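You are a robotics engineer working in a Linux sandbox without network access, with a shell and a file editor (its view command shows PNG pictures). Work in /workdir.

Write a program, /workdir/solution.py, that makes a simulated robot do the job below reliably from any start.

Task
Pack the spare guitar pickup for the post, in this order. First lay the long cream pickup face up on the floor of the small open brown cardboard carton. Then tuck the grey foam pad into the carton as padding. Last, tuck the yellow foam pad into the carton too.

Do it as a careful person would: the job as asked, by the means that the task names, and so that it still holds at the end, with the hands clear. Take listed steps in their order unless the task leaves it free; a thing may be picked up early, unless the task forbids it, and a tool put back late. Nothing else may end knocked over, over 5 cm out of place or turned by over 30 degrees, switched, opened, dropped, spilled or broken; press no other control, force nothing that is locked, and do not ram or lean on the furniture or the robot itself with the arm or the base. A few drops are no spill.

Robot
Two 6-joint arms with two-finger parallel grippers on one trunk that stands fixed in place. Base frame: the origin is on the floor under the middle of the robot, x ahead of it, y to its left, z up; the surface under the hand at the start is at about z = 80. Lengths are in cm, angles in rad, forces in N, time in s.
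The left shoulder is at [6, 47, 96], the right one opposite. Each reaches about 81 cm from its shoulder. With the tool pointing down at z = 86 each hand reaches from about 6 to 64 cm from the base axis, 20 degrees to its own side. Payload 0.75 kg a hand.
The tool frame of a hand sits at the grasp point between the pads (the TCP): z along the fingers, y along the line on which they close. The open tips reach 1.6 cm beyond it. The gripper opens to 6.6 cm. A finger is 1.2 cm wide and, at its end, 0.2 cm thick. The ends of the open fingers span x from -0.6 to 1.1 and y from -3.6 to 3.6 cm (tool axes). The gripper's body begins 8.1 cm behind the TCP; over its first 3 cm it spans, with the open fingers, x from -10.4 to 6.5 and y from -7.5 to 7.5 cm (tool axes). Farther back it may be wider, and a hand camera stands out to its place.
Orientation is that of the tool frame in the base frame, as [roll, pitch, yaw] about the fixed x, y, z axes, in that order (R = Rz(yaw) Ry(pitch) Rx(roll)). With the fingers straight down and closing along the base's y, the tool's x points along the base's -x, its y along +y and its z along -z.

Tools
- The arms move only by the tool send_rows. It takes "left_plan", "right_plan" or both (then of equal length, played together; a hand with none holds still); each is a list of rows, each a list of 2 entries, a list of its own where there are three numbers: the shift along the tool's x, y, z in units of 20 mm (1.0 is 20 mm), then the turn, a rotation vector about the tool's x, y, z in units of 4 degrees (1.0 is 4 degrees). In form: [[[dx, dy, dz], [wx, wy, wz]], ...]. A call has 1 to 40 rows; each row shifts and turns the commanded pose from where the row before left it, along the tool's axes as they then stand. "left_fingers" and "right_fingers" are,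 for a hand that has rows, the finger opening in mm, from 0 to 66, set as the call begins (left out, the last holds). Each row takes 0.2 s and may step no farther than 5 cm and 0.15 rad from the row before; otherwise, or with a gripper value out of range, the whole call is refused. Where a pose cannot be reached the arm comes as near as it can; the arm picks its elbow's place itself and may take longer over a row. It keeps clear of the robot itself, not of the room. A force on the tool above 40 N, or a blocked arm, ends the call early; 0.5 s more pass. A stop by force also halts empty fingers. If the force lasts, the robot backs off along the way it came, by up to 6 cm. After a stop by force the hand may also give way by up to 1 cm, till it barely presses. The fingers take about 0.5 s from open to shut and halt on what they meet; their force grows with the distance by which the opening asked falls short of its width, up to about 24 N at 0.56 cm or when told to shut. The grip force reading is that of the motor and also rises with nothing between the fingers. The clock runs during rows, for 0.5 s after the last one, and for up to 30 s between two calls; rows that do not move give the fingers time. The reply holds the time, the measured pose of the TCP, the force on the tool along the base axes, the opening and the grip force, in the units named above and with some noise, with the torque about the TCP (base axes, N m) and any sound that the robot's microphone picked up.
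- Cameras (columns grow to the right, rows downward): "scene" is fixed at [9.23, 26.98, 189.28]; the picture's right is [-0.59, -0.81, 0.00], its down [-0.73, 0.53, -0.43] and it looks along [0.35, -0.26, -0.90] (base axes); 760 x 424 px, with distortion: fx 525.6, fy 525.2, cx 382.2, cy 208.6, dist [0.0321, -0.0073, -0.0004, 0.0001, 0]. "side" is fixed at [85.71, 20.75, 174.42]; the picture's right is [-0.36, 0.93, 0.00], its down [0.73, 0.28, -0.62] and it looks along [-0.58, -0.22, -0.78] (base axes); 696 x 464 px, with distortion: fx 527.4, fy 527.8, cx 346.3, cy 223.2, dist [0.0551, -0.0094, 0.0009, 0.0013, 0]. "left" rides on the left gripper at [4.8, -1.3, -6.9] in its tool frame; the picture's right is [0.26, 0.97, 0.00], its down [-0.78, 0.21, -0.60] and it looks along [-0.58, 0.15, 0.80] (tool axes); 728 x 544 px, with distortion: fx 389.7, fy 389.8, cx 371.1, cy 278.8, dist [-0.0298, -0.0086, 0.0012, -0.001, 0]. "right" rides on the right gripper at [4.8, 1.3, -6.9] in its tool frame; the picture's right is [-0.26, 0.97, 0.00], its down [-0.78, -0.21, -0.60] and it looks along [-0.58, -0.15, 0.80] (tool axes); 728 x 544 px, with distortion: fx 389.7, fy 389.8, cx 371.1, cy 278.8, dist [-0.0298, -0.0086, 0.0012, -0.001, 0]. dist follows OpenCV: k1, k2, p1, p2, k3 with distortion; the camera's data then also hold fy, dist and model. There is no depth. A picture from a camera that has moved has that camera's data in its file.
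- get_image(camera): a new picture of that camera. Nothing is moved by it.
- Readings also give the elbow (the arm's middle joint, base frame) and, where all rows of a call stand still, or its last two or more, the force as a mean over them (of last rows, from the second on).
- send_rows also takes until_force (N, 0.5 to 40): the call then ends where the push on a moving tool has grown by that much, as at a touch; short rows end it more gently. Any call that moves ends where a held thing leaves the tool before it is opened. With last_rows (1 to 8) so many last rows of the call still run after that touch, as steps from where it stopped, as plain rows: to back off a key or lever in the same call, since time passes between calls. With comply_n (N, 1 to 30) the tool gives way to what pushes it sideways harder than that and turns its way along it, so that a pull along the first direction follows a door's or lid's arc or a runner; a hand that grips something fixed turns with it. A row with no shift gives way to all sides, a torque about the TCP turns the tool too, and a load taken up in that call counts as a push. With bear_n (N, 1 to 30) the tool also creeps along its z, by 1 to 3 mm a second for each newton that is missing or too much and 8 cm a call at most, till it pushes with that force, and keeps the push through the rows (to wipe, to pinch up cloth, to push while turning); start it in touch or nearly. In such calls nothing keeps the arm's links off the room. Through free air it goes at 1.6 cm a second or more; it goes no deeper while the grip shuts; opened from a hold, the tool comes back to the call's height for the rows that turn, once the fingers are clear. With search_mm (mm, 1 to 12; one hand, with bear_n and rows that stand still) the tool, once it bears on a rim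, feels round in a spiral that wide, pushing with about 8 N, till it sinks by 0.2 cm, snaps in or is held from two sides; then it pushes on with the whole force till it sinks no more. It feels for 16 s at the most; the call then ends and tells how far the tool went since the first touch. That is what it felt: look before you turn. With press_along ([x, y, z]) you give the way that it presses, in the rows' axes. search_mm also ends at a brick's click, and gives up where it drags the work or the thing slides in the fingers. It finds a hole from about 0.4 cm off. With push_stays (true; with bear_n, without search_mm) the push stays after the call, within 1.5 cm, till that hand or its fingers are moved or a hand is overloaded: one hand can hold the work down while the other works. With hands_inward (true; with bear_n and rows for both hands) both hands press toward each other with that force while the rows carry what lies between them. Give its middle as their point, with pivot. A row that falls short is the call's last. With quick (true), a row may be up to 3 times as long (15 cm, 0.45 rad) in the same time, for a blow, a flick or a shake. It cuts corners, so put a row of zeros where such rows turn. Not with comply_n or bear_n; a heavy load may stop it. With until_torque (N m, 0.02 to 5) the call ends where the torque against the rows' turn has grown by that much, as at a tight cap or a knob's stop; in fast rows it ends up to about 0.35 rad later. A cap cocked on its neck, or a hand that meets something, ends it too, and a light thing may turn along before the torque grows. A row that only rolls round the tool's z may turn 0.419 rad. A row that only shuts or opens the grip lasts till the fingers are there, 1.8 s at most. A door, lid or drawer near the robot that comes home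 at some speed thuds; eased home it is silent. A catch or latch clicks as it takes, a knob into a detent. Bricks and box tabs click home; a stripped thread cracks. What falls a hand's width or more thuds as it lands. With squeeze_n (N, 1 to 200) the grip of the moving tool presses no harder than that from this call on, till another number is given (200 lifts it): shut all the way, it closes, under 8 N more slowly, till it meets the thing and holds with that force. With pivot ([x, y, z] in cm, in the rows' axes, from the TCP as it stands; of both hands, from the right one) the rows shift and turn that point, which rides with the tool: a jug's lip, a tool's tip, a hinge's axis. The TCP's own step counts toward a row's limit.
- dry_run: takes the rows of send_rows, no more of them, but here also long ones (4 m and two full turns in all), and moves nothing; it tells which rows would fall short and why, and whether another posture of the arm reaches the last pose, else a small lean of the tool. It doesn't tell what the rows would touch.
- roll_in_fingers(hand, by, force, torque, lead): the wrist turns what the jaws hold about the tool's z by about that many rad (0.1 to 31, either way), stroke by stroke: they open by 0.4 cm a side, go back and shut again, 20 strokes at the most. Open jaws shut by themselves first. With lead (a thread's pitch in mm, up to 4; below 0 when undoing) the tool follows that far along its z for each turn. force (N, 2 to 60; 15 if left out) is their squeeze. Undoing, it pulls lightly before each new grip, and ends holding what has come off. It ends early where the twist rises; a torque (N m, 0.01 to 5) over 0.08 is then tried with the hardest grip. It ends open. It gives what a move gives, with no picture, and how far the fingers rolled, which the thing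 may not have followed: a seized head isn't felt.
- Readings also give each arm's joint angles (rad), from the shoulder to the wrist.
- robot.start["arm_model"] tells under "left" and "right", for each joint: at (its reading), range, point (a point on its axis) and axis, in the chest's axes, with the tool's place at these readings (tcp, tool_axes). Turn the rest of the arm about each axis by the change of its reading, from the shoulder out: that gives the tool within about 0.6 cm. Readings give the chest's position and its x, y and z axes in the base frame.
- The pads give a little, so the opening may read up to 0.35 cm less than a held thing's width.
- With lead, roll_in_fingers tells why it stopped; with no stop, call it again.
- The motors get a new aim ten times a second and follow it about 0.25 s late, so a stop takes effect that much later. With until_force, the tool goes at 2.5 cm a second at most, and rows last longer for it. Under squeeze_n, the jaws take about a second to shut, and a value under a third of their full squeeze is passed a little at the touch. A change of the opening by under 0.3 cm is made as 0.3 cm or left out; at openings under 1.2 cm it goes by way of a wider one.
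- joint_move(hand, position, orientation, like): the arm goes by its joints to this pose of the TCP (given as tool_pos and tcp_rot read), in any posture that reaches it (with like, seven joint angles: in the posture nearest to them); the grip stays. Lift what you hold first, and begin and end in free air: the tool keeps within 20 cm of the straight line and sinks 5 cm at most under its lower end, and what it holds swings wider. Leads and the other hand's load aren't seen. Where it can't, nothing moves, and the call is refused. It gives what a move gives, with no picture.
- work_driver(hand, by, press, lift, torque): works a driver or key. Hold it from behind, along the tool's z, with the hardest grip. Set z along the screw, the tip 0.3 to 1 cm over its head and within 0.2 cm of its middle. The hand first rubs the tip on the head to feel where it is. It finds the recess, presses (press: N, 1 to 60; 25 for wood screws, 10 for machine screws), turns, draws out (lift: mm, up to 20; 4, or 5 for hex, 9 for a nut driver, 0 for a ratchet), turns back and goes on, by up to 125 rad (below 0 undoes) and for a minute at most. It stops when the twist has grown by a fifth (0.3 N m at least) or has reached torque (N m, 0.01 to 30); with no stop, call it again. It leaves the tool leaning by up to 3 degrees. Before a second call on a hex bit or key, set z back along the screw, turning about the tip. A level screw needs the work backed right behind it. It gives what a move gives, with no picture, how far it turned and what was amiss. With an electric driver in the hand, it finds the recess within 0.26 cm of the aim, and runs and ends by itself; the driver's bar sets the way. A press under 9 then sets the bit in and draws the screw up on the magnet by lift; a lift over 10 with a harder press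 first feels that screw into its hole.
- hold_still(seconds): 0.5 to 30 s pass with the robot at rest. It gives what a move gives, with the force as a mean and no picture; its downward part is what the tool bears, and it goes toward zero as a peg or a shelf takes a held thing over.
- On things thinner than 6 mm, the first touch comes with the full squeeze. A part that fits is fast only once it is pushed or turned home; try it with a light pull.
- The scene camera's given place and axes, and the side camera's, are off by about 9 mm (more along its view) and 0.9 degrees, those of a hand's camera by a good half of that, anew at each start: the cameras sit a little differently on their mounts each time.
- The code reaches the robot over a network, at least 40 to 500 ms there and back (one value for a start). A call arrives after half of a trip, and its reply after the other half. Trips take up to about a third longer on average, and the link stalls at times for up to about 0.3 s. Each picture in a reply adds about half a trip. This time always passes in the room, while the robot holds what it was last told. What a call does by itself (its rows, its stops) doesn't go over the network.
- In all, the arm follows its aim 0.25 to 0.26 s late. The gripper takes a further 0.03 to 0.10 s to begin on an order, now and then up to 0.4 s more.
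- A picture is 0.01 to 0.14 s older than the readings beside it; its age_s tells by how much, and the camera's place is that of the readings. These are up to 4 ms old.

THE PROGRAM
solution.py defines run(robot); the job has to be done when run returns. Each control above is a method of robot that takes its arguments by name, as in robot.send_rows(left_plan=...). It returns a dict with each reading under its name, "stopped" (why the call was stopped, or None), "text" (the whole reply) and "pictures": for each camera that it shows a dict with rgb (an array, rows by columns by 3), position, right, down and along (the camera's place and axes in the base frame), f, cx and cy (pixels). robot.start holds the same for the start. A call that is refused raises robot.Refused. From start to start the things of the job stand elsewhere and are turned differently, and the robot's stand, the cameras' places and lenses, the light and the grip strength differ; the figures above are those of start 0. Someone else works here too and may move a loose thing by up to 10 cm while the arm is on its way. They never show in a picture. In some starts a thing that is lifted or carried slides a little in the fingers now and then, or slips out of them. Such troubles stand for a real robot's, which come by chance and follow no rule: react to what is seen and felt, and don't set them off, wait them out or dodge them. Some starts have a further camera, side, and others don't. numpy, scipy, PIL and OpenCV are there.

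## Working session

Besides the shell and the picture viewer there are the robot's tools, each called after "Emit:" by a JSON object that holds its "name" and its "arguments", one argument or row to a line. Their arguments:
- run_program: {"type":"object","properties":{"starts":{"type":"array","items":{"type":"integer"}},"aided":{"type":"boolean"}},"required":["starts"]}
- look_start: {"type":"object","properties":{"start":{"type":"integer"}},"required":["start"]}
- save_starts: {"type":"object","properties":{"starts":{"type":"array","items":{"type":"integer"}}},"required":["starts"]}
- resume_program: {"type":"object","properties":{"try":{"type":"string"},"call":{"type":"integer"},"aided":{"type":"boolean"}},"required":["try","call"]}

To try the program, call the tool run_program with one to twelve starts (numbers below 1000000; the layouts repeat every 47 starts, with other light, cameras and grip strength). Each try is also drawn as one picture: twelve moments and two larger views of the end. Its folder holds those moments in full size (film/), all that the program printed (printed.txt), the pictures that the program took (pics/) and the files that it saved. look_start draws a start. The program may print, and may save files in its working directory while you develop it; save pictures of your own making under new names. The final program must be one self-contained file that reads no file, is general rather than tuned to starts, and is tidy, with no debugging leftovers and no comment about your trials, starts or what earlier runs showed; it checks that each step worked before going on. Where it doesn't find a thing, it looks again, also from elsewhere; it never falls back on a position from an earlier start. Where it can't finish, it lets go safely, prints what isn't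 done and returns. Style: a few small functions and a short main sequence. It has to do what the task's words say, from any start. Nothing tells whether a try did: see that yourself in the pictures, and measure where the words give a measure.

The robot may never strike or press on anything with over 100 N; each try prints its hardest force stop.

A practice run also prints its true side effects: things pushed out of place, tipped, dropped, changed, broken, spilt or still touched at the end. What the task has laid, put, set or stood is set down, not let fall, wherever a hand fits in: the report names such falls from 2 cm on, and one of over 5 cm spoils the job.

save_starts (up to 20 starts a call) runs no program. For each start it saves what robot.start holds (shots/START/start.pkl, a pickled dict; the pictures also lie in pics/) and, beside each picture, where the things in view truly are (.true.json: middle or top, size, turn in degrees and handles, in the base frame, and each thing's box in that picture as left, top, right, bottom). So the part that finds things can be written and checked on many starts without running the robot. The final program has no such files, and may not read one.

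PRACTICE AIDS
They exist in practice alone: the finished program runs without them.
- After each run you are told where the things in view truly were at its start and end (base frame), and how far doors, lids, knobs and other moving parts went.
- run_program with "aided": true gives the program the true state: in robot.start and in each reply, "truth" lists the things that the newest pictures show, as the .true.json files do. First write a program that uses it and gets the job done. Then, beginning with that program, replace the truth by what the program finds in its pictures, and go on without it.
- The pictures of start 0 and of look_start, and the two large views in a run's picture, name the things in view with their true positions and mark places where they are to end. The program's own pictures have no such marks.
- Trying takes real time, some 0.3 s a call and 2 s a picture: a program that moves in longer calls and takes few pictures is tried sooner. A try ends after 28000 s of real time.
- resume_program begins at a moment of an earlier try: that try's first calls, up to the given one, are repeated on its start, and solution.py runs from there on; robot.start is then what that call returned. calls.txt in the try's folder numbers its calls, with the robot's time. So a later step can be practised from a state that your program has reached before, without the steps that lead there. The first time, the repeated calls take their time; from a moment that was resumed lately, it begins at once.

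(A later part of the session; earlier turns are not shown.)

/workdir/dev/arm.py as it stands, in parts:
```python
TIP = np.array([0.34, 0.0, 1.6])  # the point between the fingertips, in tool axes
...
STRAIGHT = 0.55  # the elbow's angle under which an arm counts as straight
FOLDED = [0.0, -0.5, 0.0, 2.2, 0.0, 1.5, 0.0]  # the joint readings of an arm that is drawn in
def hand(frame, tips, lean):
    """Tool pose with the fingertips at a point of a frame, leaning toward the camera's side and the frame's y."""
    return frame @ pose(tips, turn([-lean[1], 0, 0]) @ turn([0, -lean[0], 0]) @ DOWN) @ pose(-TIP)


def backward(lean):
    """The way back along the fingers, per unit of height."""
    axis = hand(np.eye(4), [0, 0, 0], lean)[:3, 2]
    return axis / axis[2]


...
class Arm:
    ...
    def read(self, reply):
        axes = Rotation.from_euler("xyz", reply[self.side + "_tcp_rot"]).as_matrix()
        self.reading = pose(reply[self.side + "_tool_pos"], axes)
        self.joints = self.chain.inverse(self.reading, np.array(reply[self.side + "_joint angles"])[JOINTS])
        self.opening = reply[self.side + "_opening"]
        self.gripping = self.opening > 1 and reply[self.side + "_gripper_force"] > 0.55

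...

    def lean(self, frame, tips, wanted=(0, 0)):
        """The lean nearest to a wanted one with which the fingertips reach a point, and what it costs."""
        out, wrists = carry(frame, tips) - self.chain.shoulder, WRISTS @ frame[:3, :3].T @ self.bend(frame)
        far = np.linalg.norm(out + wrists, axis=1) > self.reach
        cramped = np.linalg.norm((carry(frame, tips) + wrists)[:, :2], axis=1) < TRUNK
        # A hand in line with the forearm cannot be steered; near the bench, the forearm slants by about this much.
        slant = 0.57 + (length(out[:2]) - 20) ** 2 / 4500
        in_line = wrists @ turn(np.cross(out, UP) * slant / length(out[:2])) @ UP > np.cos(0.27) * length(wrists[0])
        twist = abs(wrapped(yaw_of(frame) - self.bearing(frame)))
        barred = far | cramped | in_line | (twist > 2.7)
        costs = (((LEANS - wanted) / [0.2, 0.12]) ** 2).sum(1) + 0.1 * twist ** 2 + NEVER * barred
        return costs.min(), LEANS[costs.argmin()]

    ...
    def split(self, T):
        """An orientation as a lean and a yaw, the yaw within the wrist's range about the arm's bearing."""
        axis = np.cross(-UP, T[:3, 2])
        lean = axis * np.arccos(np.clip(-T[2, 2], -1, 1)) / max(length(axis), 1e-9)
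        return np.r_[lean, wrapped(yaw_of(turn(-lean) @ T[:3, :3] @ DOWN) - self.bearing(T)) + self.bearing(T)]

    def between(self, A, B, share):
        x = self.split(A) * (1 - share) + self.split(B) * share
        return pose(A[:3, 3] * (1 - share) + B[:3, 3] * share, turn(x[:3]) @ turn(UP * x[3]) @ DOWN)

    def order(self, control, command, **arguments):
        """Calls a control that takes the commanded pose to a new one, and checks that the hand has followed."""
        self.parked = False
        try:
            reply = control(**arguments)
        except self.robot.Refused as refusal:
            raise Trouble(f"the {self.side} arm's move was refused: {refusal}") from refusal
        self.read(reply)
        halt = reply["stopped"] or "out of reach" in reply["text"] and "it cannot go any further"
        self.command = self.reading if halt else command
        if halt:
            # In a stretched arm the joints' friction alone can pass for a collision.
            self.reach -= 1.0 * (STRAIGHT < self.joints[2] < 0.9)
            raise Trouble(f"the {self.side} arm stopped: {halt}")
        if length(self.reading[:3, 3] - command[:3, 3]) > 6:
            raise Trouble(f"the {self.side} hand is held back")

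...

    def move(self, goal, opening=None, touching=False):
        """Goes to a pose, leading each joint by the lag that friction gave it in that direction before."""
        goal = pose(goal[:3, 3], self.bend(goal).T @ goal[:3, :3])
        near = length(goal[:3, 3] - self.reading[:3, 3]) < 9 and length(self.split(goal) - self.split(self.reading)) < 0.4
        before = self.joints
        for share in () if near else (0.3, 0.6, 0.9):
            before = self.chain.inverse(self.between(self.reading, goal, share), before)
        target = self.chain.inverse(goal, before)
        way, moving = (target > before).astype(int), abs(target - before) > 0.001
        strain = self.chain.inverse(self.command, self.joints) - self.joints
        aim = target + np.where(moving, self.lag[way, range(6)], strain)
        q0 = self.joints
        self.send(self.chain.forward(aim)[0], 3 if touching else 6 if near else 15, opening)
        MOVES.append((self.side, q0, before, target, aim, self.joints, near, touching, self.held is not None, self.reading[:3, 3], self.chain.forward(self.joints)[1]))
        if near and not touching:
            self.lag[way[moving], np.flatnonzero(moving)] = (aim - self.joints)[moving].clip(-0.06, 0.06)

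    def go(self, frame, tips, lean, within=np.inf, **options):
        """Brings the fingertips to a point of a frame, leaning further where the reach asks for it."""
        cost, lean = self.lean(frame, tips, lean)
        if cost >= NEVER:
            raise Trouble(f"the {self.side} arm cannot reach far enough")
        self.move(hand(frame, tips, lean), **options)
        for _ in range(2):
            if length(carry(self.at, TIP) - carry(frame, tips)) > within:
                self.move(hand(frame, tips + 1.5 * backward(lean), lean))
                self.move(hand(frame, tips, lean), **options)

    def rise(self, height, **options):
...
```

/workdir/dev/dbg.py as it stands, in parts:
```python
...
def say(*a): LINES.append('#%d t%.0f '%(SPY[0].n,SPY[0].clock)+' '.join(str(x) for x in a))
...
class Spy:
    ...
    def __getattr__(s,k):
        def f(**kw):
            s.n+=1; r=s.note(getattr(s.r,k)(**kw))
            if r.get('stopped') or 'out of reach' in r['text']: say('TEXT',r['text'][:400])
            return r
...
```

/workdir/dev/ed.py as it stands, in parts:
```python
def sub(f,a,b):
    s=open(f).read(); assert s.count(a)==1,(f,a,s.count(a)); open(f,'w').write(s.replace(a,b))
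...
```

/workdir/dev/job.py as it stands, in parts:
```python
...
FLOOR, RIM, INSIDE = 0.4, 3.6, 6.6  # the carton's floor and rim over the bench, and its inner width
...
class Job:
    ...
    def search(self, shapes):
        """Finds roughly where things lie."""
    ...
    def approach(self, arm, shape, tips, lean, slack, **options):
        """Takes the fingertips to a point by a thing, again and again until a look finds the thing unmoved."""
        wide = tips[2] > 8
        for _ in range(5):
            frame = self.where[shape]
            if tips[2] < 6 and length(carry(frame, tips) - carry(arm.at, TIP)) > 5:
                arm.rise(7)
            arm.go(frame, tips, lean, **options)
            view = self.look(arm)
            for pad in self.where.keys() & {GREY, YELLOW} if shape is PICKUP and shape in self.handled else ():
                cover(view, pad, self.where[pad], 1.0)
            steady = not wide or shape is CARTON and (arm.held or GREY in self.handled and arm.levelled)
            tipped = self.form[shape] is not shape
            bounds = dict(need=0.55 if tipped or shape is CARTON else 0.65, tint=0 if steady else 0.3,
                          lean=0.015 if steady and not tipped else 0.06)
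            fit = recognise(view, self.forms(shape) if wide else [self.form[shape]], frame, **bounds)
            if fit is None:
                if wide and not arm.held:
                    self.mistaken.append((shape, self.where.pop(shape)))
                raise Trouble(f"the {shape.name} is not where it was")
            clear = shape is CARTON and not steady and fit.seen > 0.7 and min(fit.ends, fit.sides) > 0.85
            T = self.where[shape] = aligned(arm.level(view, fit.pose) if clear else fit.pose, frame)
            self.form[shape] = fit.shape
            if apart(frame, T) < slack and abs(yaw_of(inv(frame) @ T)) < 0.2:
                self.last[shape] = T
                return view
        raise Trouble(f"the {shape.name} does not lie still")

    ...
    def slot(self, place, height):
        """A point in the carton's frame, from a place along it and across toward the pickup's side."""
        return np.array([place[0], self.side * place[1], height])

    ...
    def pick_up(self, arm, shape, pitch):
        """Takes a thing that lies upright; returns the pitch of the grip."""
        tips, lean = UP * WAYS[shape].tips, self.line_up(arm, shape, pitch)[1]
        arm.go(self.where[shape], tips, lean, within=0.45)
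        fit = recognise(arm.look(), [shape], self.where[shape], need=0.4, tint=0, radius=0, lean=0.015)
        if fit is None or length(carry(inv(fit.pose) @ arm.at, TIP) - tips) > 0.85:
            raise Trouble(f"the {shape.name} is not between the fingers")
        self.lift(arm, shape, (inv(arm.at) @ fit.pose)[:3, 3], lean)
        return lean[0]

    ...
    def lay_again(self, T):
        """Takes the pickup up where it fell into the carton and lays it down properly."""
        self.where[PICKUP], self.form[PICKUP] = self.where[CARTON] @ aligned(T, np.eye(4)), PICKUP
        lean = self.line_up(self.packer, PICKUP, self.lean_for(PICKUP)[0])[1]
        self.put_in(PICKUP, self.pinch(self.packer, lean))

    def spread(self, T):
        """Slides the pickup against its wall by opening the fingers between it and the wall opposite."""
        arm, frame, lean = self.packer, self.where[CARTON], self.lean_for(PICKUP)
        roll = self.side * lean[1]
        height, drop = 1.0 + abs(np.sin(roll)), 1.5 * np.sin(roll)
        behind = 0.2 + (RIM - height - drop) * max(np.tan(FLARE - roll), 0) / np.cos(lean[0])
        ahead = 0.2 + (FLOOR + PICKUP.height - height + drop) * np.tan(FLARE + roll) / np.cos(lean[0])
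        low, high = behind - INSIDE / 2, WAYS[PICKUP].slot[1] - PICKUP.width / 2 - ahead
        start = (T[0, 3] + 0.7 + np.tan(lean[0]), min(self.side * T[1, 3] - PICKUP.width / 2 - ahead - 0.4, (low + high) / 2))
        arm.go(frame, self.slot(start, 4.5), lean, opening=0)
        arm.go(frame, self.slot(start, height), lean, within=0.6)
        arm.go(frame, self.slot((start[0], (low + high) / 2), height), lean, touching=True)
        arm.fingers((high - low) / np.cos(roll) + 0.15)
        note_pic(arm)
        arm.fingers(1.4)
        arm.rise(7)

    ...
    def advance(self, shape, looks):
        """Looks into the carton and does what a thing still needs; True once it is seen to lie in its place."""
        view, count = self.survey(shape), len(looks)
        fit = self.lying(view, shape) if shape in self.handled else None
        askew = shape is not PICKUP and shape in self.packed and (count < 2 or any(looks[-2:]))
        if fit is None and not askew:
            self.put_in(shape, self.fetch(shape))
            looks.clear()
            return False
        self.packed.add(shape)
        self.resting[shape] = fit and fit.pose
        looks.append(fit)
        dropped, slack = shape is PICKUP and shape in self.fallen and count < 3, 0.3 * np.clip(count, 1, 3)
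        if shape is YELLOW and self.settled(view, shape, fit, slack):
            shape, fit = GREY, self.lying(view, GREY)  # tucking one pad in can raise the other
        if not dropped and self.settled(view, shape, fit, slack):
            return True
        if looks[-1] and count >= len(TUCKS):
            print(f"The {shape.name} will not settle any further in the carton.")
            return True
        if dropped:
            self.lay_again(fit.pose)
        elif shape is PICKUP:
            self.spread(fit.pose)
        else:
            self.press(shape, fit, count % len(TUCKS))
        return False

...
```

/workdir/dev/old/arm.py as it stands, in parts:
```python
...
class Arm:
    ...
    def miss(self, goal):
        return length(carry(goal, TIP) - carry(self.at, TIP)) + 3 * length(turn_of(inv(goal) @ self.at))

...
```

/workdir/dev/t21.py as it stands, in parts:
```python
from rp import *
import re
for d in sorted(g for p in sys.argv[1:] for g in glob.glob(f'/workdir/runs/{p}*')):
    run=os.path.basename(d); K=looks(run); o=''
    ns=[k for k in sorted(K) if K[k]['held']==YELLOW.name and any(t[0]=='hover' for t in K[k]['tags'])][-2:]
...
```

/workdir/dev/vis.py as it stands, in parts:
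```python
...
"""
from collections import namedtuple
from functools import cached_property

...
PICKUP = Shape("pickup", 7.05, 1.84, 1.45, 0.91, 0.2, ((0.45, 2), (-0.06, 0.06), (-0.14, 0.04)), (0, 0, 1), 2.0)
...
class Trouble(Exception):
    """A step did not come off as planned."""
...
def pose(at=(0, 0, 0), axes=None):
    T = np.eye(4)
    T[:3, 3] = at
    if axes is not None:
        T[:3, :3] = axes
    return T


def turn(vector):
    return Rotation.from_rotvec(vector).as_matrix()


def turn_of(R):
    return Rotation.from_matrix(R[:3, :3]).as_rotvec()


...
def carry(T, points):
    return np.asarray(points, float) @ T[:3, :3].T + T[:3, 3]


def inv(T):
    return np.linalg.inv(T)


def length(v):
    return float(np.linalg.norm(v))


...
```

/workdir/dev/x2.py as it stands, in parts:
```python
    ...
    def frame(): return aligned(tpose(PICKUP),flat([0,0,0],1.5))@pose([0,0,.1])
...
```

```bash
cd /workdir; grep -r -A3 "TEXT" runs/*/log.txt 2>/dev/null | cut -c1-700 | head -80; grep -rh "short by" runs/*/*.txt | cut -c1-500 | head
```

```text
runs/008_start16/log.txt:#26 t45 TEXT clock: 44.9
runs/008_start16/log.txt-left_tool_pos: [23.89, 49.96, 101.55]
runs/008_start16/log.txt-left_tcp_rot: [-3.137, 0.012, 2.693]
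runs/008_start16/log.txt-left_ft_force: [0.7, -0.3, 1.0]
--
runs/010_start4/log.txt:#112 t145 TEXT clock: 145.4
runs/010_start4/log.txt-left_tool_pos: [30.5, -2.43, 87.95]
runs/010_start4/log.txt-left_tcp_rot: [-3.082, 0.007, 1.511]
runs/010_start4/log.txt-left_ft_force: [5.9, -11.9, 3.5]
--
runs/011_start1/log.txt:#103 t172 TEXT clock: 172.3
runs/011_start1/log.txt-left_tool_pos: [23.96, 49.8, 102.1]
runs/011_start1/log.txt-left_tcp_rot: [3.138, 0.044, 2.695]
runs/011_start1/log.txt-left_ft_force: [3.3, -0.4, 3.9]
--
runs/011_start6/log.txt:#20 t39 TEXT clock: 38.7
runs/011_start6/log.txt-left_tool_pos: [24.01, 49.95, 101.82]
runs/011_start6/log.txt-left_tcp_rot: [3.117, -0.007, 2.688]
runs/011_start6/log.txt-left_ft_force: [4.3, 0.3, 4.1]
--
runs/013_start16/log.txt:#18 t30 TEXT clock: 29.8
runs/013_start16/log.txt-left_tool_pos: [23.89, 49.9, 101.42]
runs/013_start16/log.txt-left_tcp_rot: [-3.129, 0.023, 2.693]
runs/013_start16/log.txt-left_ft_force: [2.6, 0.8, 2.9]
--
runs/013_start7/log.txt:#49 t84 TEXT clock: 84.4
runs/013_start7/log.txt-left_tool_pos: [37.7, -1.21, 86.53]
runs/013_start7/log.txt-left_tcp_rot: [-3.114, -0.002, 1.756]
runs/013_start7/log.txt-left_ft_force: [-13.9, 21.2, -4.0]
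--
runs/014_start12/log.txt:#118 t181 TEXT clock: 181.1
runs/014_start12/log.txt-left_tool_pos: [23.75, 49.79, 101.73]
runs/014_start12/log.txt-left_tcp_rot: [-3.124, 0.024, 2.691]
runs/014_start12/log.txt-left_ft_force: [1.2, 0.6, -0.3]
--
runs/014_start12/log.txt:#157 t234 TEXT clock: 233.9
runs/014_start12/log.txt-left_tool_pos: [23.75, 49.79, 101.73]
runs/014_start12/log.txt-left_tcp_rot: [-3.124, 0.024, 2.691]
runs/014_start12/log.txt-left_ft_force: [0.4, -0.6, -0.3]
--
runs/014_start12/log.txt:#199 t295 TEXT clock: 294.6
runs/014_start12/log.txt-left_tool_pos: [23.75, 49.79, 101.73]
runs/014_start12/log.txt-left_tcp_rot: [-3.124, 0.024, 2.691]
runs/014_start12/log.txt-left_ft_force: [-0.4, 0.2, 0.6]
--
runs/014_start12/log.txt:#214 t320 TEXT clock: 320.5
runs/014_start12/log.txt-left_tool_pos: [23.75, 49.79, 101.73]
runs/014_start12/log.txt-left_tcp_rot: [-3.124, 0.024, 2.691]
runs/014_start12/log.txt-left_ft_force: [0.2, 0.2, -0.1]
--
runs/014_start12/log.txt:#229 t347 TEXT clock: 347.1
runs/014_start12/log.txt-left_tool_pos: [23.75, 49.79, 101.73]
runs/014_start12/log.txt-left_tcp_rot: [-3.124, 0.024, 2.691]
runs/014_start12/log.txt-left_ft_force: [0.1, 0.3, 0.2]
--
runs/014_start12/log.txt:#244 t374 TEXT clock: 373.8
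runs/014_start12/log.txt-left_tool_pos: [23.75, 49.79, 101.73]
runs/014_start12/log.txt-left_tcp_rot: [-3.124, 0.024, 2.691]
runs/014_start12/log.txt-left_ft_force: [-0.5, -0.1, -1.0]
--
runs/014_start12/log.txt:#259 t401 TEXT clock: 400.8
runs/014_start12/log.txt-left_tool_pos: [23.75, 49.79, 101.73]
runs/014_start12/log.txt-left_tcp_rot: [-3.124, 0.024, 2.691]
runs/014_start12/log.txt-left_ft_force: [0.1, -0.5, -0.1]
--
runs/014_start12/log.txt:#274 t428 TEXT clock: 427.6
runs/014_start12/log.txt-left_tool_pos: [23.75, 49.79, 101.73]
runs/014_start12/log.txt-left_tcp_rot: [-3.124, 0.024, 2.691]
runs/014_start12/log.txt-left_ft_force: [-0.4, -0.5, 0.3]
--
runs/014_start12/log.txt:#289 t455 TEXT clock: 454.8
runs/014_start12/log.txt-left_tool_pos: [23.75, 49.79, 101.73]
runs/014_start12/log.txt-left_tcp_rot: [-3.124, 0.024, 2.691]
runs/014_start12/log.txt-left_ft_force: [0.4, 0.1, 0.0]
--
runs/014_start12/log.txt:#304 t481 TEXT clock: 481.4
runs/014_start12/log.txt-left_tool_pos: [23.75, 49.79, 101.73]
runs/014_start12/log.txt-left_tcp_rot: [-3.124, 0.024, 2.691]
runs/014_start12/log.txt-left_ft_force: [-0.3, -0.4, 0.2]
--
    clock: 2.2 | right_tool_pos: [29.19, -1.14, 106.35] | right_tcp_rot: [-3.1, -0.023, -3.12] | right_ft_force: [3.2, 5.0, 2.4] | right_ft_torque: [-0.15, -0.01, 0.03] | right_opening: 6.6 | right_gripper_force: 0.1 | right_joint angles: [1.103, 0.909, 0.0, 0.075, 0.002, 2.204, 1.082] | right_elbow: [18.29, -22.61, 109.7] | right hand out of reach, approached as far as the arm can: row 1 (row 1: joint 3, 5 at its end (1 is at the shoulder); short by 2.9 cm and 0.017 rad) | right joints allow a 
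roll 200 [29.94, 46.89, 103.32] [-3.138, 0.028, 0.084] [0.005, -0.372, 0.0, 2.037, 0.0, 1.504, -3.054] None ['left hand out of reach, approached as far as the arm can: row 23 (row 23: joint 6 at its end (1 is at the shoulder); short by 0.2 cm and 0.14 rad)']
out [59.6, 47.09, 103.32] [3.14, -0.015, 3.14] [-0.002, 0.836, 0.0, 0.339, -0.002, 1.984, -0.003] None ['left hand out of reach, approached as far as the arm can: row 15 (row 15: the arm is stretched; short by 0.4 cm and 0.0 rad)']
(29.5, 7) 6 right hand would fall short: row 1 (row 1: the arm would meet the robot's body; short by 1.1 cm and 0.0 rad; no clear posture reaches the last pose from here; it does with the tool turned by [0.157, 0.175, 0.122] rad about the base axes)
(29.5, 7) 9 right hand would fall short: row 1 (row 1: the arm would meet the robot's body; short by 4.1 cm and 0.0 rad; no clear posture reaches the last pose from here; it does with the tool turned by [0.314, 0.349, 0.244] rad about the base axes)
(31, -3.5) 9 right hand would fall short: row 1 (row 1: the arm would meet the robot's body; short by 2.7 cm and 0.0 rad; no clear posture reaches the last pose from here; it does with the tool turned by [-0.122, 0.192, -0.122] rad about the base axes)
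(27, 0) 6 right hand would fall short: row 1 (row 1: the arm would meet the robot's body; short by 1.6 cm and 0.0 rad; no clear posture reaches the last pose from here; it does with the tool turned by [0.017, 0.262, 0.0] rad about the base axes)
(27, 0) 9 right hand would fall short: row 1 (row 1: the arm would meet the robot's body; short by 4.6 cm and 0.0 rad; no clear posture reaches the last pose from here; it does with the tool turned by [0.035, 0.524, 0.0] rad about the base axes)
```

```bash
cd /workdir; grep -n "out of reach" runs/*/calls.txt runs/*/printed.txt 2>/dev/null | cut -c1-600 | head -20; grep -n -B14 -A30 "out of reach" runs/050_start16/log.txt | cut -c1-260
```

```text
runs/037_start85/printed.txt:5:    clock: 2.2 | right_tool_pos: [29.19, -1.14, 106.35] | right_tcp_rot: [-3.1, -0.023, -3.12] | right_ft_force: [3.2, 5.0, 2.4] | right_ft_torque: [-0.15, -0.01, 0.03] | right_opening: 6.6 | right_gripper_force: 0.1 | right_joint angles: [1.103, 0.909, 0.0, 0.075, 0.002, 2.204, 1.082] | right_elbow: [18.29, -22.61, 109.7] | right hand out of reach, approached as far as the arm can: row 1 (row 1: joint 3, 5 at its end (1 is at the shoulder); short by 2.9 cm and 0.017 rad) | right joints allow a turn about the tool's z of: [1.92, -4.014] | chest position: [-0.01, 
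runs/038_start0/printed.txt:3:roll 200 [29.94, 46.89, 103.32] [-3.138, 0.028, 0.084] [0.005, -0.372, 0.0, 2.037, 0.0, 1.504, -3.054] None ['left hand out of reach, approached as far as the arm can: row 23 (row 23: joint 6 at its end (1 is at the shoulder); short by 0.2 cm and 0.14 rad)']
runs/038_start0/printed.txt:7:out [59.6, 47.09, 103.32] [3.14, -0.015, 3.14] [-0.002, 0.836, 0.0, 0.339, -0.002, 1.984, -0.003] None ['left hand out of reach, approached as far as the arm can: row 15 (row 15: the arm is stretched; short by 0.4 cm and 0.0 rad)']
```

```bash
cd /workdir; cat runs/050_start16/printed.txt | cut -c1-300; grep -n -B14 -A40 "TEXT" runs/050_start16/log.txt | cut -c1-220 | head -120
```

```text
#43 Trying again: the right arm stopped: it cannot go any further
#46 Trying again: the carton is not where it was
#60 Trying again: the right arm stopped: stopped in row 5 (right hand): the force on the tool passed its limit at 40 N (the readings are from after the stop); the commanded pose is now the measured one
#69 Trying again: the right hand is held back
end t237 right TRUTH carton [44.5 -7.6] 92 z81.8 | pick [-1.02  2.24] z81.1 yaw-0 top81.9 0 | grey [-2.23 -0.82] z81.8 yaw1 top83.2  | yell [ 3.07 -0.91] z81.9 yaw2 top83.3 
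39-#33 t47    pic o 2.42 TRUTH carton [54.4 -2.3] 101 z81.8 | pick [-0.96 -0.73] z81.1 yaw3 top81.9 0 [[55.3, -3.1, 81.1], 0]
40-#33 t47 == survey pickup
41-#34 t49    r to [53.81 -7.65 89.16] err [-0.16 -0.17 -0.12] rot 0.3 tilt 28 F [24. 17. -1.] o 6.6 0.1
42-#35 t49    fit rec carton [54.34 -1.83 80.09] yaw 101 tilt 0.1 e0.98 s1.00 seen1.00 col0.89
43-#35 t49    fit rec pickup [55.25 -2.84 80.61] yaw 104 tilt 0.3 e1.00 s1.00 seen1.00 col0.77
44-#35 t49    lying pickup (array([-1.16, -0.71,  0.53]), array([ 0., -0.])) droop [ 0.7  -0.15  0.  ] TRUTH carton [54.4 -2.3] 101 z81.8 | pick [-0.96 -0.73] z81.1 yaw3 top81.9 0
45-#35 t49 == spread 
46-#36 t52    r to [57.35 -1.29 84.58] err [0.15 0.19 0.83] rot 1.1 tilt 35 F [-25. -20.   1.] o 0.0 25.8
47-#37 t54    r to [57.35 -1.29 81.36] err [0.8  0.34 2.55] rot 2.5 tilt 34 F [ 5.  2. 14.] o 0.0 25.9
48-#38 t55    r to [56.91 -2.19 82.86] err [-0.08  0.17  1.11] rot 1.1 tilt 34 F [24. 19.  4.] o 0.0 25.8
49-#39 t57    r to [57.35 -1.29 81.36] err [ 1.41 -0.24  1.75] rot 2.9 tilt 34 F [-16. -17.  13.] o 0.0 26.0
50-#40 t58    r to [56.91 -2.19 82.86] err [-0.18  0.43  0.4 ] rot 0.9 tilt 34 F [25. 16.  3.] o 0.0 26.1
51-#41 t60    r to [57.35 -1.29 81.36] err [0.51 0.06 1.44] rot 1.6 tilt 34 F [-17. -17.  19.] o 0.0 26.0
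52-#42 t62    r to [55.6  -1.64 81.36] err [0.47 0.08 1.41] rot 1.3 tilt 30 F [25. 15.  9.] o 0.0 25.4
53:#43 t64 TEXT clock: 63.7
54-left_tool_pos: [23.85, 49.87, 101.43]
55-left_tcp_rot: [-3.13, 0.023, 2.695]
56-left_ft_force: [0.8, 0.4, 0.0]
57-left_mean force: [1.64, 0.15, -0.22]
58-left_ft_torque: [-0.03, 0.04, -0.01]
59-left_opening: 6.6
60-left_gripper_force: 0.1
61-left_joint angles: [-0.185, -0.6, 0.0, 2.262, 0.023, 1.47, -0.635]
62-left_elbow: [-5.79, 44.79, 124.1]
63-right_tool_pos: [55.96, -2.13, 84.91]
64-right_tcp_rot: [-2.76, 0.398
65-#43 t64 >> Trying again: the right arm stopped: it cannot go any further
66-#43 t64 == recover
67-#44 t66    r to [56.42 -1.66 88.  ] err [-2.26 -0.3  -4.52] rot 3.0 tilt 32 F [-7. -6. -8.] o 3.4 0.1
68-#44 t66 == survey pickup
69-#45 t68    r to [53.31 -8.11 88.93] err [-2.44 -0.2  -4.86] rot 3.3 tilt 30 F [21. 15. -3.] o 6.58 0.0
70-#46 t68    fit rec carton None
71-#46 t68 >> Trying again: the carton is not where it was
72-#46 t68 == recover
73-#47 t70    r to [50.88 -8.31 88.  ] err [-0.52 -0.57 -1.5 ] rot 1.2 tilt 27 F [14. 10. -5.] o 6.6 0.1
74-#47 t70 == survey pickup
75-#47 t70 == search 
76-#48 t70    r to [50.35 -8.88 88.  ] err [-0.48 -0.49 -1.41] rot 1.0 tilt 26 F [20. 14. -2.] o 6.6 0.0
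77-#49 t75    r to [ 23.98 -50.01 100.  ] err [-1.57 -0.36 -0.27] rot 2.5 tilt 0 F [12. -0.  4.] o 6.6 0.0
78-#52 t79    r to [ 49.21  -6.62 100.  ] err [-2.04  0.28 -3.41] rot 3.3 tilt 22 F [-18. -20.  -7.] o 6.6 0.0
79-#54 t84    r to [ 23.98 -50.01 100.  ] err [-1.49 -0.38 -0.21] rot 2.5 tilt 0 F [12. -1.  4.] o 6.6 0.0
80-#54 t84    where {'grey pad': array([ 43.5, -11. ]), 'yellow pad': array([ 34. , -26.5]), 'carton': array([43.25, -9.75])}
81-#55 t88    r to [ 43.25 -12.25  91.  ] err [-1.79  0.26 -3.06] rot 3.0 tilt 0 F [-16. -18.  -3.] o 6.6 0.0
82-#56 t88    fit rec carton [43.41 -8.23 80.11] yaw 91 tilt 0.2 e1.00 s1.00 seen0.94 col0.59
83-#57 t90    r to [ 43.44 -10.75  91.09] err [-0.65 -1.06 -3.08] rot 3.8 tilt 0 F [-18. -17.  -3.] o 6.6 0.1
84-#58 t90    fit rec carton [43.42 -8.29 79.97] yaw 92 tilt 2.2 e1.00 s0.97 seen1.00 col0.63
85-#58 t90    fit rec pickup [45.53 -9.55 80.48] yaw 93 tilt 2.4 e1.00 s1.00 seen1.00 col0.76
86-#58 t90    lying pickup (array([-1.12, -1.85,  0.55]), array([ 0., -2.])) droop [-1.09 -0.14  0.  ] TRUTH carton [43.6 -8.6] 90 z81.8 | pick [-1.1 -1.9] z81.1 yaw1 top81.9 0 | grey [-4.2  5.5] z81.4 yaw1 top82.8 
87-#58 t90 == spread 
88-#59 t93    r to [47.38 -8.8  84.43] err [-0.94 -1.07 -2.02] rot 2.3 tilt 2 F [-21. -17.   3.] o 0.0 25.9
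89:#60 t94 TEXT clock: 94.3
90-left_tool_pos: [23.84, 49.88, 101.45]
91-left_tcp_rot: [-3.131, 0.024, 2.693]
92-left_ft_force: [1.0, 0.9, -0.2]
93-left_ft_torque: [0.0, -0.06, -0.01]
94-left_opening: 6.6
95-left_gripper_force: 0.0
96-left_joint angles: [-0.185, -0.602, 0.0, 2.262, 0.023, 1.47, -0.635]
97-left_elbow: [-5.91, 44.8, 124.1]
98-right_tool_pos: [46.8, -8.33, 83.68]
99-right_tcp_rot: [-3.124, 0.003, -1.552]
100-right_ft_force: [11.6, 11
101-#60 t94    r to [47.38 -8.8  80.93] err [-0.52  0.11  1.16] rot 2.0 tilt 0 F [12. 12.  4.] o 0.0 0.1
102-#60 t94 >> Trying again: the right arm stopped: stopped in row 5 (right hand): the force on the tool passed its limit at 40 N (the readings are from after the stop); the commanded pose is now the measured one
103-#60 t94 == recover
104-#61 t97    r to [46.86 -8.68 88.  ] err [-0.12 -0.15  0.56] rot 1.9 tilt 2 F [-4. -3. -9.] o 0.0 0.0
105-#61 t97 == survey pickup
106-#62 t98    r to [ 43.71 -10.98  90.93] err [ 1.05 -0.87  2.07] rot 2.0 tilt 0 F [23. 21.  4.] o 6.58 0.0
107-#63 t98    fit rec carton [44.5  -7.6  80.08] yaw 91 tilt 2.5 e0.98 s1.00 seen1.00 col0.69
108-#64 t101    r to [44.29 -9.68 91.2 ] err [-0.06  0.19 -1.71] rot 1.8 tilt 0 F [-21. -22.  -5.] o 6.58 0.1
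109-#65 t101    fit rec carton [44.27 -7.24 79.97] yaw 91 tilt 2.2 e0.96 s0.99 seen1.00 col0.63
110-#65 t101    fit rec pickup [46.18 -8.42 80.5 ] yaw 93 tilt 4.0 e1.00 s1.00 seen1.00 col0.75
111-#65 t101    lying pickup (array([-0.99, -1.63,  0.56]), array([ 1., -4.])) droop [-0.91 -0.72  0.  ] TRUTH carton [44.4 -7.6] 90 z81.8 | pick [-1.  -1.6] z81.1 yaw2 top81.9 0 | grey [-5.2  6.3] z81.4 yaw1 top82.8 
112-#65 t101 == spread 
113-#66 t103    r to [48.04 -7.68 84.44] err [-0.2   0.03  0.13] rot 0.6 tilt 6 F [-13. -10.   2.] o 0.0 22.6
114-#67 t105    r to [48.04 -7.68 80.94] err [1.16 0.18 2.46] rot 3.1 tilt 4 F [ -6. -10.  16.] o 0.0 22.7
115-#68 t106    r to [47.99 -7.79 82.44] err [0.64 0.24 1.04] rot 1.9 tilt 4 F [-1. -4. 22.] o 0.0 22.4
116-#69 t107    r to [48.04 -7.68 80.94] err [1.29 0.17 2.28] rot 3.3 tilt 4 F [ -3. -12.  29.] o 0.0 22.6
117-#69 t107 >> Trying again: the right hand is held back
118-#69 t107 == recover
119-#70 t110    r to [49.33 -7.51 88.  ] err [-1.47  0.51 -0.99] rot 2.5 tilt 7 F [-3. -2. -9.] o 0.0 22.9
120-#70 t110 == survey pickup
121-#71 t112    r to [44.59 -9.96 90.94] err [-0.29  0.49  0.36] rot 1.0 tilt 0 F [21. 21.  0.] o 6.57 0.0
122-#72 t112    fit rec carton [44.21 -7.39 79.93] yaw 91 tilt 1.0 e1.00 s0.99 seen0.95 col0.64
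123-#72 t112    fit rec pickup [45.67 -8.6  80.64] yaw 92 tilt 4.0 e1.00 s1.00 seen1.00 col0.75
124-#72 t112    lying pickup (array([-1.11, -1.57,  0.73]), array([-2., -4.])) droop [-0.9   0.08  0.  ] TRUTH carton [44.  -7.6] 90 z81.8 | pick [-1.  -1.6] z81.1 yaw1 top81.9 0 | grey [-5.2  5.9] z81.4 yaw1 top82.8 
125-#72 t112 == spread 
126-#73 t116    r to [47.53 -7.87 84.41] err [-0.54 -0.67 -2.38] rot 3.0 tilt 3 F [-20. -19.   7.] o 0.0 24.0
127-#74 t117    r to [47.53 -7.87 80.91] err [ 0.38 -0.2   0.47] rot 0.6 tilt 2 F [-22. -22.  10.] o 0.0 24.0
128-#75 t119    r to [47.53 -7.92 82.41] err [-0.23 -0.02 -0.25] rot 0.6 tilt 2 F [24. 22. -4.] o 0.0 23.5
129-#76 t120    r to [47.53 -7.87 80.91] err [0.34 0.46 0.61] rot 1.6 tilt 2 F [ 7.  5. 15.] o 0.0 24.3
```

```bash
cd /workdir; sed -n 36,48p runs/050_start16/calls.txt | cut -c1-400; cat dev/x9.py; cat dev/kin.py
```

```text
36 51.9 s send_rows
37 53.5 s send_rows
38 55.1 s send_rows
39 56.7 s send_rows
40 58.1 s send_rows
41 59.9 s send_rows
42 61.9 s send_rows
43 63.7 s send_rows
44 65.5 s send_rows
45 67.6 s send_rows
46 67.7 s get_image
47 69.5 s send_rows
48 70.5 s send_rows

def ys(job):
    C=aligned(tpose(CARTON),job.where[CARTON]); t=TRUTH[NM[YELLOW.name]]; c=carry(inv(C),t['corners'])*[1,job.side,1]
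    n=np.cross(c[2]-c[0],c[3]-c[1]); n=n/length(n)*np.sign(n[2]); e=sorted([length(c[1]-c[0]),length(c[2]-c[1])])
    return 'Y %s top %.1f n %s %.1fx%.1f G%s'%(carry(inv(C),t['centre'])*[1,job.side,1],t['top_z']-80,np.degrees(np.arcsin(n[:2])).round(),*e,carry(inv(C),TRUTH[NM[GREY.name]]['centre'])[:1])
WATCH=[False]; STEPS=False
_go=Arm.go
def _g(self,frame,tips,lean,*a,**k):
    _go(self,frame,tips,lean,*a,**k)
    if WATCH[0]:
        job=JOB[0]; self.look(); C=aligned(tpose(CARTON),job.where[CARTON])
        say('STEP',carry(inv(job.where[CARTON])@self.at,TIP)*[1,job.side,1],'lean',np.round(lean,2),'o',self.opening,ys(job))
Arm.go=_g
_pi=Job.put_in
def _p(self,shape,pitch):
    WATCH[0]=STEPS and shape is YELLOW
    try: _pi(self,shape,pitch)
    finally: WATCH[0]=False
Job.put_in=_p
_ly=Job.lying
def _y(self,view,shape):
    f=_ly(self,view,shape)
    if shape is YELLOW: say('STEP look',ys(self),'|',fs(f),f and self.settled(view,shape,f,.3))
    return f
Job.lying=_y


# ---------------------------------------------------------------- arms

DOWN = np.diag([-1.0, 1.0, -1.0])  # the tool's axes with the fingers straight down
JOINTS = [0, 1, 3, 4, 5, 6]  # the six of the seven readings that belong to moving joints


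class Chain:
    """Forward and inverse kinematics of one arm."""

    def __init__(self, start, side):
        model = start["arm_model"][side]
        chest = pose(start["chest position"], np.array(start["chest axes"]).T)
        self.at, self.range, points, axes = (np.array(model[k])[JOINTS] for k in ("at", "range", "point", "axis"))
        self.points, self.axes = carry(chest, points), axes @ chest[:3, :3].T
        self.axes /= np.linalg.norm(self.axes, axis=1)[:, None]
        self.tool = chest @ pose(model["tcp"], Rotation.from_matrix(np.array(model["tool_axes"]).T).as_matrix())
        self.shoulder = self.points[1]

    def forward(self, q):
        T, points, axes = np.eye(4), [], []
        for point, axis, R in zip(self.points, self.axes, turn(self.axes * (q - self.at)[:, None])):
            points.append(carry(T, point))
            axes.append(T[:3, :3] @ axis)
            T = T @ pose(point - R @ point, R)
        T = T @ self.tool
        return T, np.c_[np.cross(axes, T[:3, 3] - points), axes].T

    def inverse(self, goal, q):
        for _ in range(40):
            T, J = self.forward(q)
            miss = np.r_[goal[:3, 3] - T[:3, 3], turn_of(goal[:3, :3] @ T[:3, :3].T)]
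            if length(miss * [1, 1, 1, 20, 20, 20]) < 0.002:
                break
            step = np.linalg.solve(J.T @ J + 1e-3 * np.eye(6), J.T @ miss)
            q = q + step / max(1.0, abs(step).max() / 0.3)
        return q
```

```bash
cd /workdir; cat runs/038_start0/solution.py | tail -30 | cut -c1-260; cat runs/038_start0/printed.txt | cut -c1-400; cat dev/ed.py; sed -n 30,110p dev/vis.py
```

```text
def run(robot):
    def show(tag, r):
        print(tag, r["left_tool_pos"], r["left_tcp_rot"], r["left_joint angles"], r["stopped"], [l for l in r["text"].split("\n") if "reach" in l])
    q = [0, -0.5, 0, 2.2, 0, 1.5, 0]
    show("jm", robot.joint_move(hand="left", position=[30, 47, 104], orientation=[3.1416, 0, 3.1416], like=q))
    show("down2", robot.send_rows(left_plan=[[[0, 0, 1], [0, 0, 0]], [[0, 0, 0], [0, 0, 0]]]))
    show("roll 200", robot.send_rows(left_plan=[[[0, 0, -0.05], [0, 0, 2.0]]] * 25))
    show("still", robot.send_rows(left_plan=[[[0, 0, 0], [0, 0, 0]]] * 2))
    show("back 80", robot.send_rows(left_plan=[[[0, 0, 0], [0, 0, -2.0]]] * 10 + [[[0, 0, 0], [0, 0, 0]]]))
    show("jm", robot.joint_move(hand="left", position=[30, 47, 104], orientation=[3.1416, 0, 3.1416], like=q))
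    show("out", robot.send_rows(left_plan=[[[-1, 0, 0], [0, 0, 0]]] * 25))
    show("still", robot.send_rows(left_plan=[[[0, 0, 0], [0, 0, 0]]] * 2))
    show("jm", robot.joint_move(hand="left", position=[30, 47, 104], orientation=[3.1416, 0, 3.1416], like=q))
jm [30.34, 46.98, 103.5] [3.141, -0.016, -3.142] [0.002, -0.367, 0.0, 2.028, 0.0, 1.497, 0.0] None []
down2 [30.01, 47.0, 101.61] [3.141, -0.017, -3.142] [0.002, -0.37, 0.0, 2.093, 0.0, 1.436, 0.0] None []
roll 200 [29.94, 46.89, 103.32] [-3.138, 0.028, 0.084] [0.005, -0.372, 0.0, 2.037, 0.0, 1.504, -3.054] None ['left hand out of reach, approached as far as the arm can: row 23 (row 23: joint 6 at its end (1 is at the shoulder); short by 0.2 cm and 0.14 rad)']
still [29.94, 46.89, 103.41] [-3.136, 0.028, 0.082] [0.007, -0.372, 0.0, 2.035, -0.002, 1.508, -3.054] None []
back 80 [29.99, 46.87, 103.52] [-3.115, 0.0, 1.466] [0.007, -0.374, 0.0, 2.032, -0.002, 1.51, -1.669] None []
jm [29.98, 46.96, 103.52] [3.138, -0.024, 3.135] [0.003, -0.374, 0.0, 2.032, -0.003, 1.51, -0.005] None []
out [59.6, 47.09, 103.32] [3.14, -0.015, 3.14] [-0.002, 0.836, 0.0, 0.339, -0.002, 1.984, -0.003] None ['left hand out of reach, approached as far as the arm can: row 15 (row 15: the arm is stretched; short by 0.4 cm and 0.0 rad)']
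still [59.63, 47.09, 103.32] [3.14, -0.015, 3.14] [-0.002, 0.843, 0.0, 0.326, -0.002, 1.99, -0.003] None []
jm [30.15, 46.98, 103.45] [3.14, -0.028, 3.14] [0.002, -0.365, 0.0, 2.028, -0.002, 1.508, -0.002] None []
def sub(f,a,b):
    s=open(f).read(); assert s.count(a)==1,(f,a,s.count(a)); open(f,'w').write(s.replace(a,b))
def between(f,a,b,new):
    s=open(f).read(); i=s.index(a); j=s.index(b,i) if b else len(s); open(f,'w').write(s[:i]+new+s[j:])
FACE_DOWN = Shape("pickup on its face", 8.4, 2.1, 1.55, 1.04, 1.3, ((-0.9, 0.3), (-0.06, 0.01), (0.0, 0.07)),
                  (-7, -0.45, 7), 0.1, faint=True)

# ends, sides: the shares of these edges that were met where they are in view; seen: the share in view.
Fit = namedtuple("Fit", "shape pose ends sides seen")


class Trouble(Exception):
    """A step did not come off as planned."""


# ---------------------------------------------------------------- geometry

def pose(at=(0, 0, 0), axes=None):
    T = np.eye(4)
    T[:3, 3] = at
    if axes is not None:
        T[:3, :3] = axes
    return T


def turn(vector):
    return Rotation.from_rotvec(vector).as_matrix()


def turn_of(R):
    return Rotation.from_matrix(R[:3, :3]).as_rotvec()


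def flat(at, yaw):
    return pose(at, turn(UP * yaw))


def yaw_of(T):
    return np.arctan2(T[1, 0], T[0, 0])


def tilt_of(T):
    return np.arccos(np.clip(T[2, 2], -1, 1))


def carry(T, points):
    return np.asarray(points, float) @ T[:3, :3].T + T[:3, 3]


def inv(T):
    return np.linalg.inv(T)


def length(v):
    return float(np.linalg.norm(v))


def apart(A, B):
    return length(A[:2, 3] - B[:2, 3])


def wrapped(angle, period=2 * np.pi):
    return (angle + period / 2) % period - period / 2


def aligned(T, like):
    """A symmetric thing's pose, laid level and with its ends named as in another pose."""
    return flat(T[:3, 3], yaw_of(like) + wrapped(yaw_of(T) - yaw_of(like), np.pi))


def nudged(T, x):
    """T shifted and turned, both in its own axes."""
    return T @ pose(x[:3], turn(x[3:]))


def outline(shape, count=120):
    """Evenly spaced points on the foot of a shape and their outward normals."""
    a = np.linspace(0, 2 * np.pi, 64, endpoint=False) + np.pi / 64
    normal = np.c_[np.cos(a), np.sin(a)]
    ring = np.sign(normal) * (np.array([shape.length, shape.width]) / 2 - shape.radius) + shape.radius * normal
    ring = np.vstack([ring, ring[:1]])
    run = np.r_[0, np.cumsum(np.linalg.norm(np.diff(ring, axis=0), axis=1))]
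    s = (np.arange(count) + 0.5) * run[-1] / count
    side = np.diff(ring, axis=0)[np.searchsorted(run, s) - 1]
    side /= np.linalg.norm(side, axis=1)[:, None]
```

```bash
cd /workdir/dev; mkdir -p old/v15; cp vis.py find.py kin.py arm.py job.py old/v15/
cat > e4.py <<'EOF'
from ed import *
sub('vis.py','from collections import namedtuple\n','import re\nfrom collections import namedtuple\n')
between('arm.py','    def order(self','    def move(self','''    def gap(self, A, B):
        """How far two poses differ, in place and in turn."""
        return np.array([length(A[:3, 3] - B[:3, 3]), length(self.split(A) - self.split(B))])

    def reached(self, path, text):
        """Where the commanded pose stands after a path; a row that falls short is its last."""
        short = re.search(r"row (\\d+):.*short by ([\\d.]+) cm and ([\\d.]+) rad", text)
        if not short:
            return path[-1]
        before, after = path[int(short[1]) - 1:][:2]
        shares = np.minimum(np.array([short[2], short[3]], float) / (self.gap(before, after) + 1e-6), 1)
        return pose(self.between(after, before, shares[0])[:3, 3], self.between(after, before, shares[1])[:3, :3])

    def order(self, control, path, **arguments):
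        """Calls a control that takes the commanded pose along a path, and checks that the hand has followed."""
        self.parked = False
        try:
            reply = control(**arguments)
        except self.robot.Refused as refusal:
            raise Trouble(f"the {self.side} arm's move was refused: {refusal}") from refusal
        self.read(reply)
        self.command = self.reading if reply["stopped"] else self.reached(path, reply["text"])
        if reply["stopped"] or (self.gap(self.command, path[-1]) > [1.5, 0.15]).any():
            # In a stretched arm the joints' friction alone can pass for a collision.
            self.reach -= 1.0 * (STRAIGHT < self.joints[2] < 0.9)
            raise Trouble(f"the {self.side} arm stopped: {reply['stopped'] or 'it cannot go any further'}")
        if self.gap(self.reading, self.command)[0] > 6:
            raise Trouble(f"the {self.side} hand is held back")

    def send(self, command, speed, opening=None, rest=1):
        """Runs the commanded pose along a line."""
        count = int(max(self.gap(self.command, command) / [0.2 * speed, 0.11])) + 1
        path = [self.between(self.command, command, (k + 1) / count) for k in range(count)] + [command] * rest
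        fingers = {} if opening is None else {self.side + "_fingers": float(np.clip(10 * opening, 0, 66))}
        for first in range(0, len(path), 40):
            part = [self.command] + path[first:first + 40]
            steps = [inv(a) @ b for a, b in zip(part, part[1:])]
            rows = [[(s[:3, 3] / 2).tolist(), (np.degrees(turn_of(s)) / 4).tolist()] for s in steps]
            self.order(self.robot.send_rows, part, **{self.side + "_plan": rows}, **fingers)

    def fold(self, goal):
        """Goes to a pose by the joints, since a nearly straight arm cannot follow a line."""
        position, angles = goal[:3, 3].tolist(), Rotation.from_matrix(goal[:3, :3]).as_euler("xyz").tolist()
        self.order(self.robot.joint_move, [self.command, goal], hand=self.side, position=position, orientation=angles, like=FOLDED)

''')
sub('arm.py','near = length(goal[:3, 3] - self.reading[:3, 3]) < 9 and length(self.split(goal) - self.split(self.reading)) < 0.4','near = (self.gap(goal, self.reading) < [9, 0.4]).all()')
sub('arm.py','''        self.move(hand(frame, tips, lean), **options)
        for _ in range(2):
            if length(carry(self.at, TIP) - carry(frame, tips)) > within:
                self.move(hand(frame, tips + 1.5 * backward(lean), lean))
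                self.move(hand(frame, tips, lean), **options)
''','''        lag = self.lag.copy()
        self.move(hand(frame, tips, lean), **options)
        for _ in range(2):
            if self.miss(frame, tips) > within:
                self.move(hand(frame, tips + 1.5 * backward(lean), lean))
                self.move(hand(frame, tips, lean), **options)
        if self.miss(frame, tips) > within + 0.7:
            self.lag = lag
            raise Trouble(f"the {self.side} hand is blocked")
''')
sub('arm.py','''    def lean(self, frame, tips, wanted=(0, 0)):''','''    def miss(self, frame, tips):
        """How far the fingertips are from a point of a frame."""
        return length(carry(self.at, TIP) - carry(frame, tips))

    def lean(self, frame, tips, wanted=(0, 0)):''')
sub('job.py','tips[2] < 6 and length(carry(frame, tips) - carry(arm.at, TIP)) > 5','tips[2] < 6 and arm.miss(frame, tips) > 5')
sub('job.py','length(carry(inv(fit.pose) @ arm.at, TIP) - tips) > 0.85','arm.miss(fit.pose, tips) > 0.85')
sub('job.py','''        start = (T[0, 3] + 0.7 + np.tan(lean[0]), min(self.side * T[1, 3] - PICKUP.width / 2 - ahead - 0.4, (low + high) / 2))
        arm.go(frame, self.slot(start, 4.5), lean, opening=0)
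        arm.go(frame, self.slot(start, height), lean, within=0.6)
        arm.go(frame, self.slot((start[0], (low + high) / 2), height), lean, touching=True)
''','''        along, middle = T[0, 3] + 0.7 + np.tan(lean[0]), (low + high) / 2
        beside = min(self.side * T[1, 3] - PICKUP.width / 2 - ahead - 0.4, middle)
        arm.go(frame, self.slot((along, max(beside, 0.9 - INSIDE / 2)), 4.5), lean, opening=0)
        arm.go(frame, self.slot((along, max(beside, 0.5 - INSIDE / 2)), height), lean, within=0.6)
        arm.go(frame, self.slot((along, middle), height), lean, touching=True)
''')
sub('job.py','''        if dropped:
            self.lay_again''','''        if dropped or shape is PICKUP and self.side * fit.pose[1, 3] < -1.2:
            self.lay_again''')
sub('job.py','"""Takes the pickup up where it fell into the carton and lays it down properly."""','"""Takes up the pickup that fell into the carton or lies by the wrong wall, and lays it down properly."""')
sub('dbg.py',"say('TEXT',r['text'][:400])","say('TEXT',r.get('stopped'),[l for l in r['text'].split('\\n') if 'reach' in l])")
EOF
python3 e4.py && sh mk.sh "dbg.py x9.py"; cd ..; grep -n "pick_up\|hold\|>>\|== \|TRUTH" runs/050_start29/log.txt | cut -c1-230 | head -30; sed -n 1,30p runs/050_start29/log.txt | cut -c1-200
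```

```text
1248 ../solution.py
1:#0 t0 == search 
5:#4 t7 == survey pickup
8:#6 t14 == fetch pickup
12:#11 t22 == pick_up right pickup 
19:#19 t29    hold pickup [0.01 0.01 0.03] [ 0.  0. -0.] e1.00 s1.00 col0.93 in_hand [0.17 0.   2.15] true [-0.05  0.2   1.35] 0
33:#20 t32 >> Trying again: the right arm stopped: stopped in row 7 (right hand): the held thing left the tool; the commanded pose is now the measured one
34:#20 t32 == recover
36:#21 t33 == survey pickup
41:#24 t40    lying pickup None droop [-0.59  0.3   0.  ] TRUTH carton [47.   2.3] -69 z81.8
42:#24 t40 == fetch pickup
46:#29 t50 >> Trying again: the pickup is not where it was
47:#29 t50 == recover
49:#30 t52 == survey pickup
54:#33 t59    lying pickup None droop [0.28 1.24 0.  ] TRUTH carton [47.   2.3] -69 z81.8
55:#33 t59 == fetch pickup
56:#33 t59 == search 
72:#57 t109 >> Trying again: the pickup is nowhere to be seen
73:#57 t109 == recover
74:#57 t109 == survey pickup
78:#59 t114    lying pickup None droop [-0.39  0.58  0.  ] TRUTH carton [47.   2.3] -69 z81.8
79:#59 t114 == fetch pickup
80:#59 t114 == search 
96:#83 t163 >> Trying again: the pickup is nowhere to be seen
97:#83 t163 == recover
98:#83 t163 == survey pickup
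102:#85 t169    lying pickup None droop [-0.57  0.31  0.  ] TRUTH carton [47.   2.3] -69 z81.8
103:#85 t169 == fetch pickup
104:#85 t169 == search 
120:#109 t219 >> Trying again: the pickup is nowhere to be seen
121:#109 t219 == recover
#0 t0 == search 
#1 t4    l to [ 23.99  50.01 100.  ] err [-0.15 -0.28  0.11] rot 1.1 tilt 0 F [11. -0.  6.] o 6.59 0.1
#2 t7    r to [ 23.99 -49.99 100.  ] err [0.04 0.17 0.16] rot 1.0 tilt 0 F [12. -1.  6.] o 6.59 0.1
#4 t7    where {'carton': array([46.75,  1.75]), 'grey pad': array([32.25, 18.75]), 'yellow pad': array([ 35.5, -29. ]), 'pickup': array([ 26.25, -23.25])}
#4 t7 == survey pickup
#5 t14    l to [45.1   5.74 90.28] err [0.18 0.31 0.25] rot 0.8 tilt 12 F [-18.  18.  -4.] o 6.59 0.0
#6 t14    fit rec carton [47.28  1.64 80.11] yaw -68 tilt 1.4 e1.00 s0.99 seen1.00 col0.74
#6 t14 == fetch pickup
#7 t18    l to [ 23.99  50.01 100.  ] err [-0.06 -0.03  0.02] rot 1.2 tilt 0 F [13. -1.  4.] o 6.59 0.1
#10 t22    r to [ 25.   -25.42  91.  ] err [ 0.13 -0.35  0.18] rot 1.0 tilt 0 F [ -8. -11.  -1.] o 6.59 0.0
#11 t22    fit rec pickup [ 25.98 -22.91  79.77] yaw 57 tilt 1.1 e1.00 s1.00 seen1.00 col0.75
#11 t22 == pick_up right pickup 
#12 t24    r to [ 25.98 -22.91  86.77] err [-0.15 -0.05  0.22] rot 0.3 tilt 0 F [ -8. -11.   1.] o 6.59 0.0
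#13 t24    fit rec pickup [ 26.12 -23.02  79.94] yaw 57 tilt 0.6 e1.00 s1.00 seen1.00 col0.75
#14 t26    r to [ 26.12 -23.02  84.24] err [-0.07  0.15  0.13] rot 0.3 tilt 0 F [1. 3. 7.] o 3.4 0.0
#15 t26    fit rec pickup [ 26.2  -22.98  79.97] yaw 57 tilt 0.6 e1.00 s1.00 seen1.00 col0.75
#16 t28    r to [ 26.2  -22.98  80.47] err [ 0.06 -0.13  0.01] rot 0.1 tilt 0 F [2. 3. 7.] o 3.4 0.1
#17 t28    fit rec pickup [ 26.36 -22.95  79.93] yaw 57 tilt 0.1 e1.00 s1.00 seen1.00 col0.94
#19 t29    hold pickup [0.01 0.01 0.03] [ 0.  0. -0.] e1.00 s1.00 col0.93 in_hand [0.17 0.   2.15] true [-0.05  0.2   1.35] 0
#20 t32 TEXT clock: 32.0
left_tool_pos: [24.02, 49.86, 101.51]
left_tcp_rot: [-3.131, 0.032, 2.695]
left_ft_force: [0.7, -0.1, 0.5]
left_ft_torque: [-0.04, 0.03, 0.0]
left_opening: 6.59
left_gripper_force: 0.0
left_joint angles: [-0.187, -0.6, 0.0, 2.258, 0.026, 1.464, -0.637]
left_elbow: [-5.8, 44.79, 124.1]
right_tool_pos: [26.49, -22.83, 87.73]
right_tcp_rot: [3.135, 0.005, -2.152]
```

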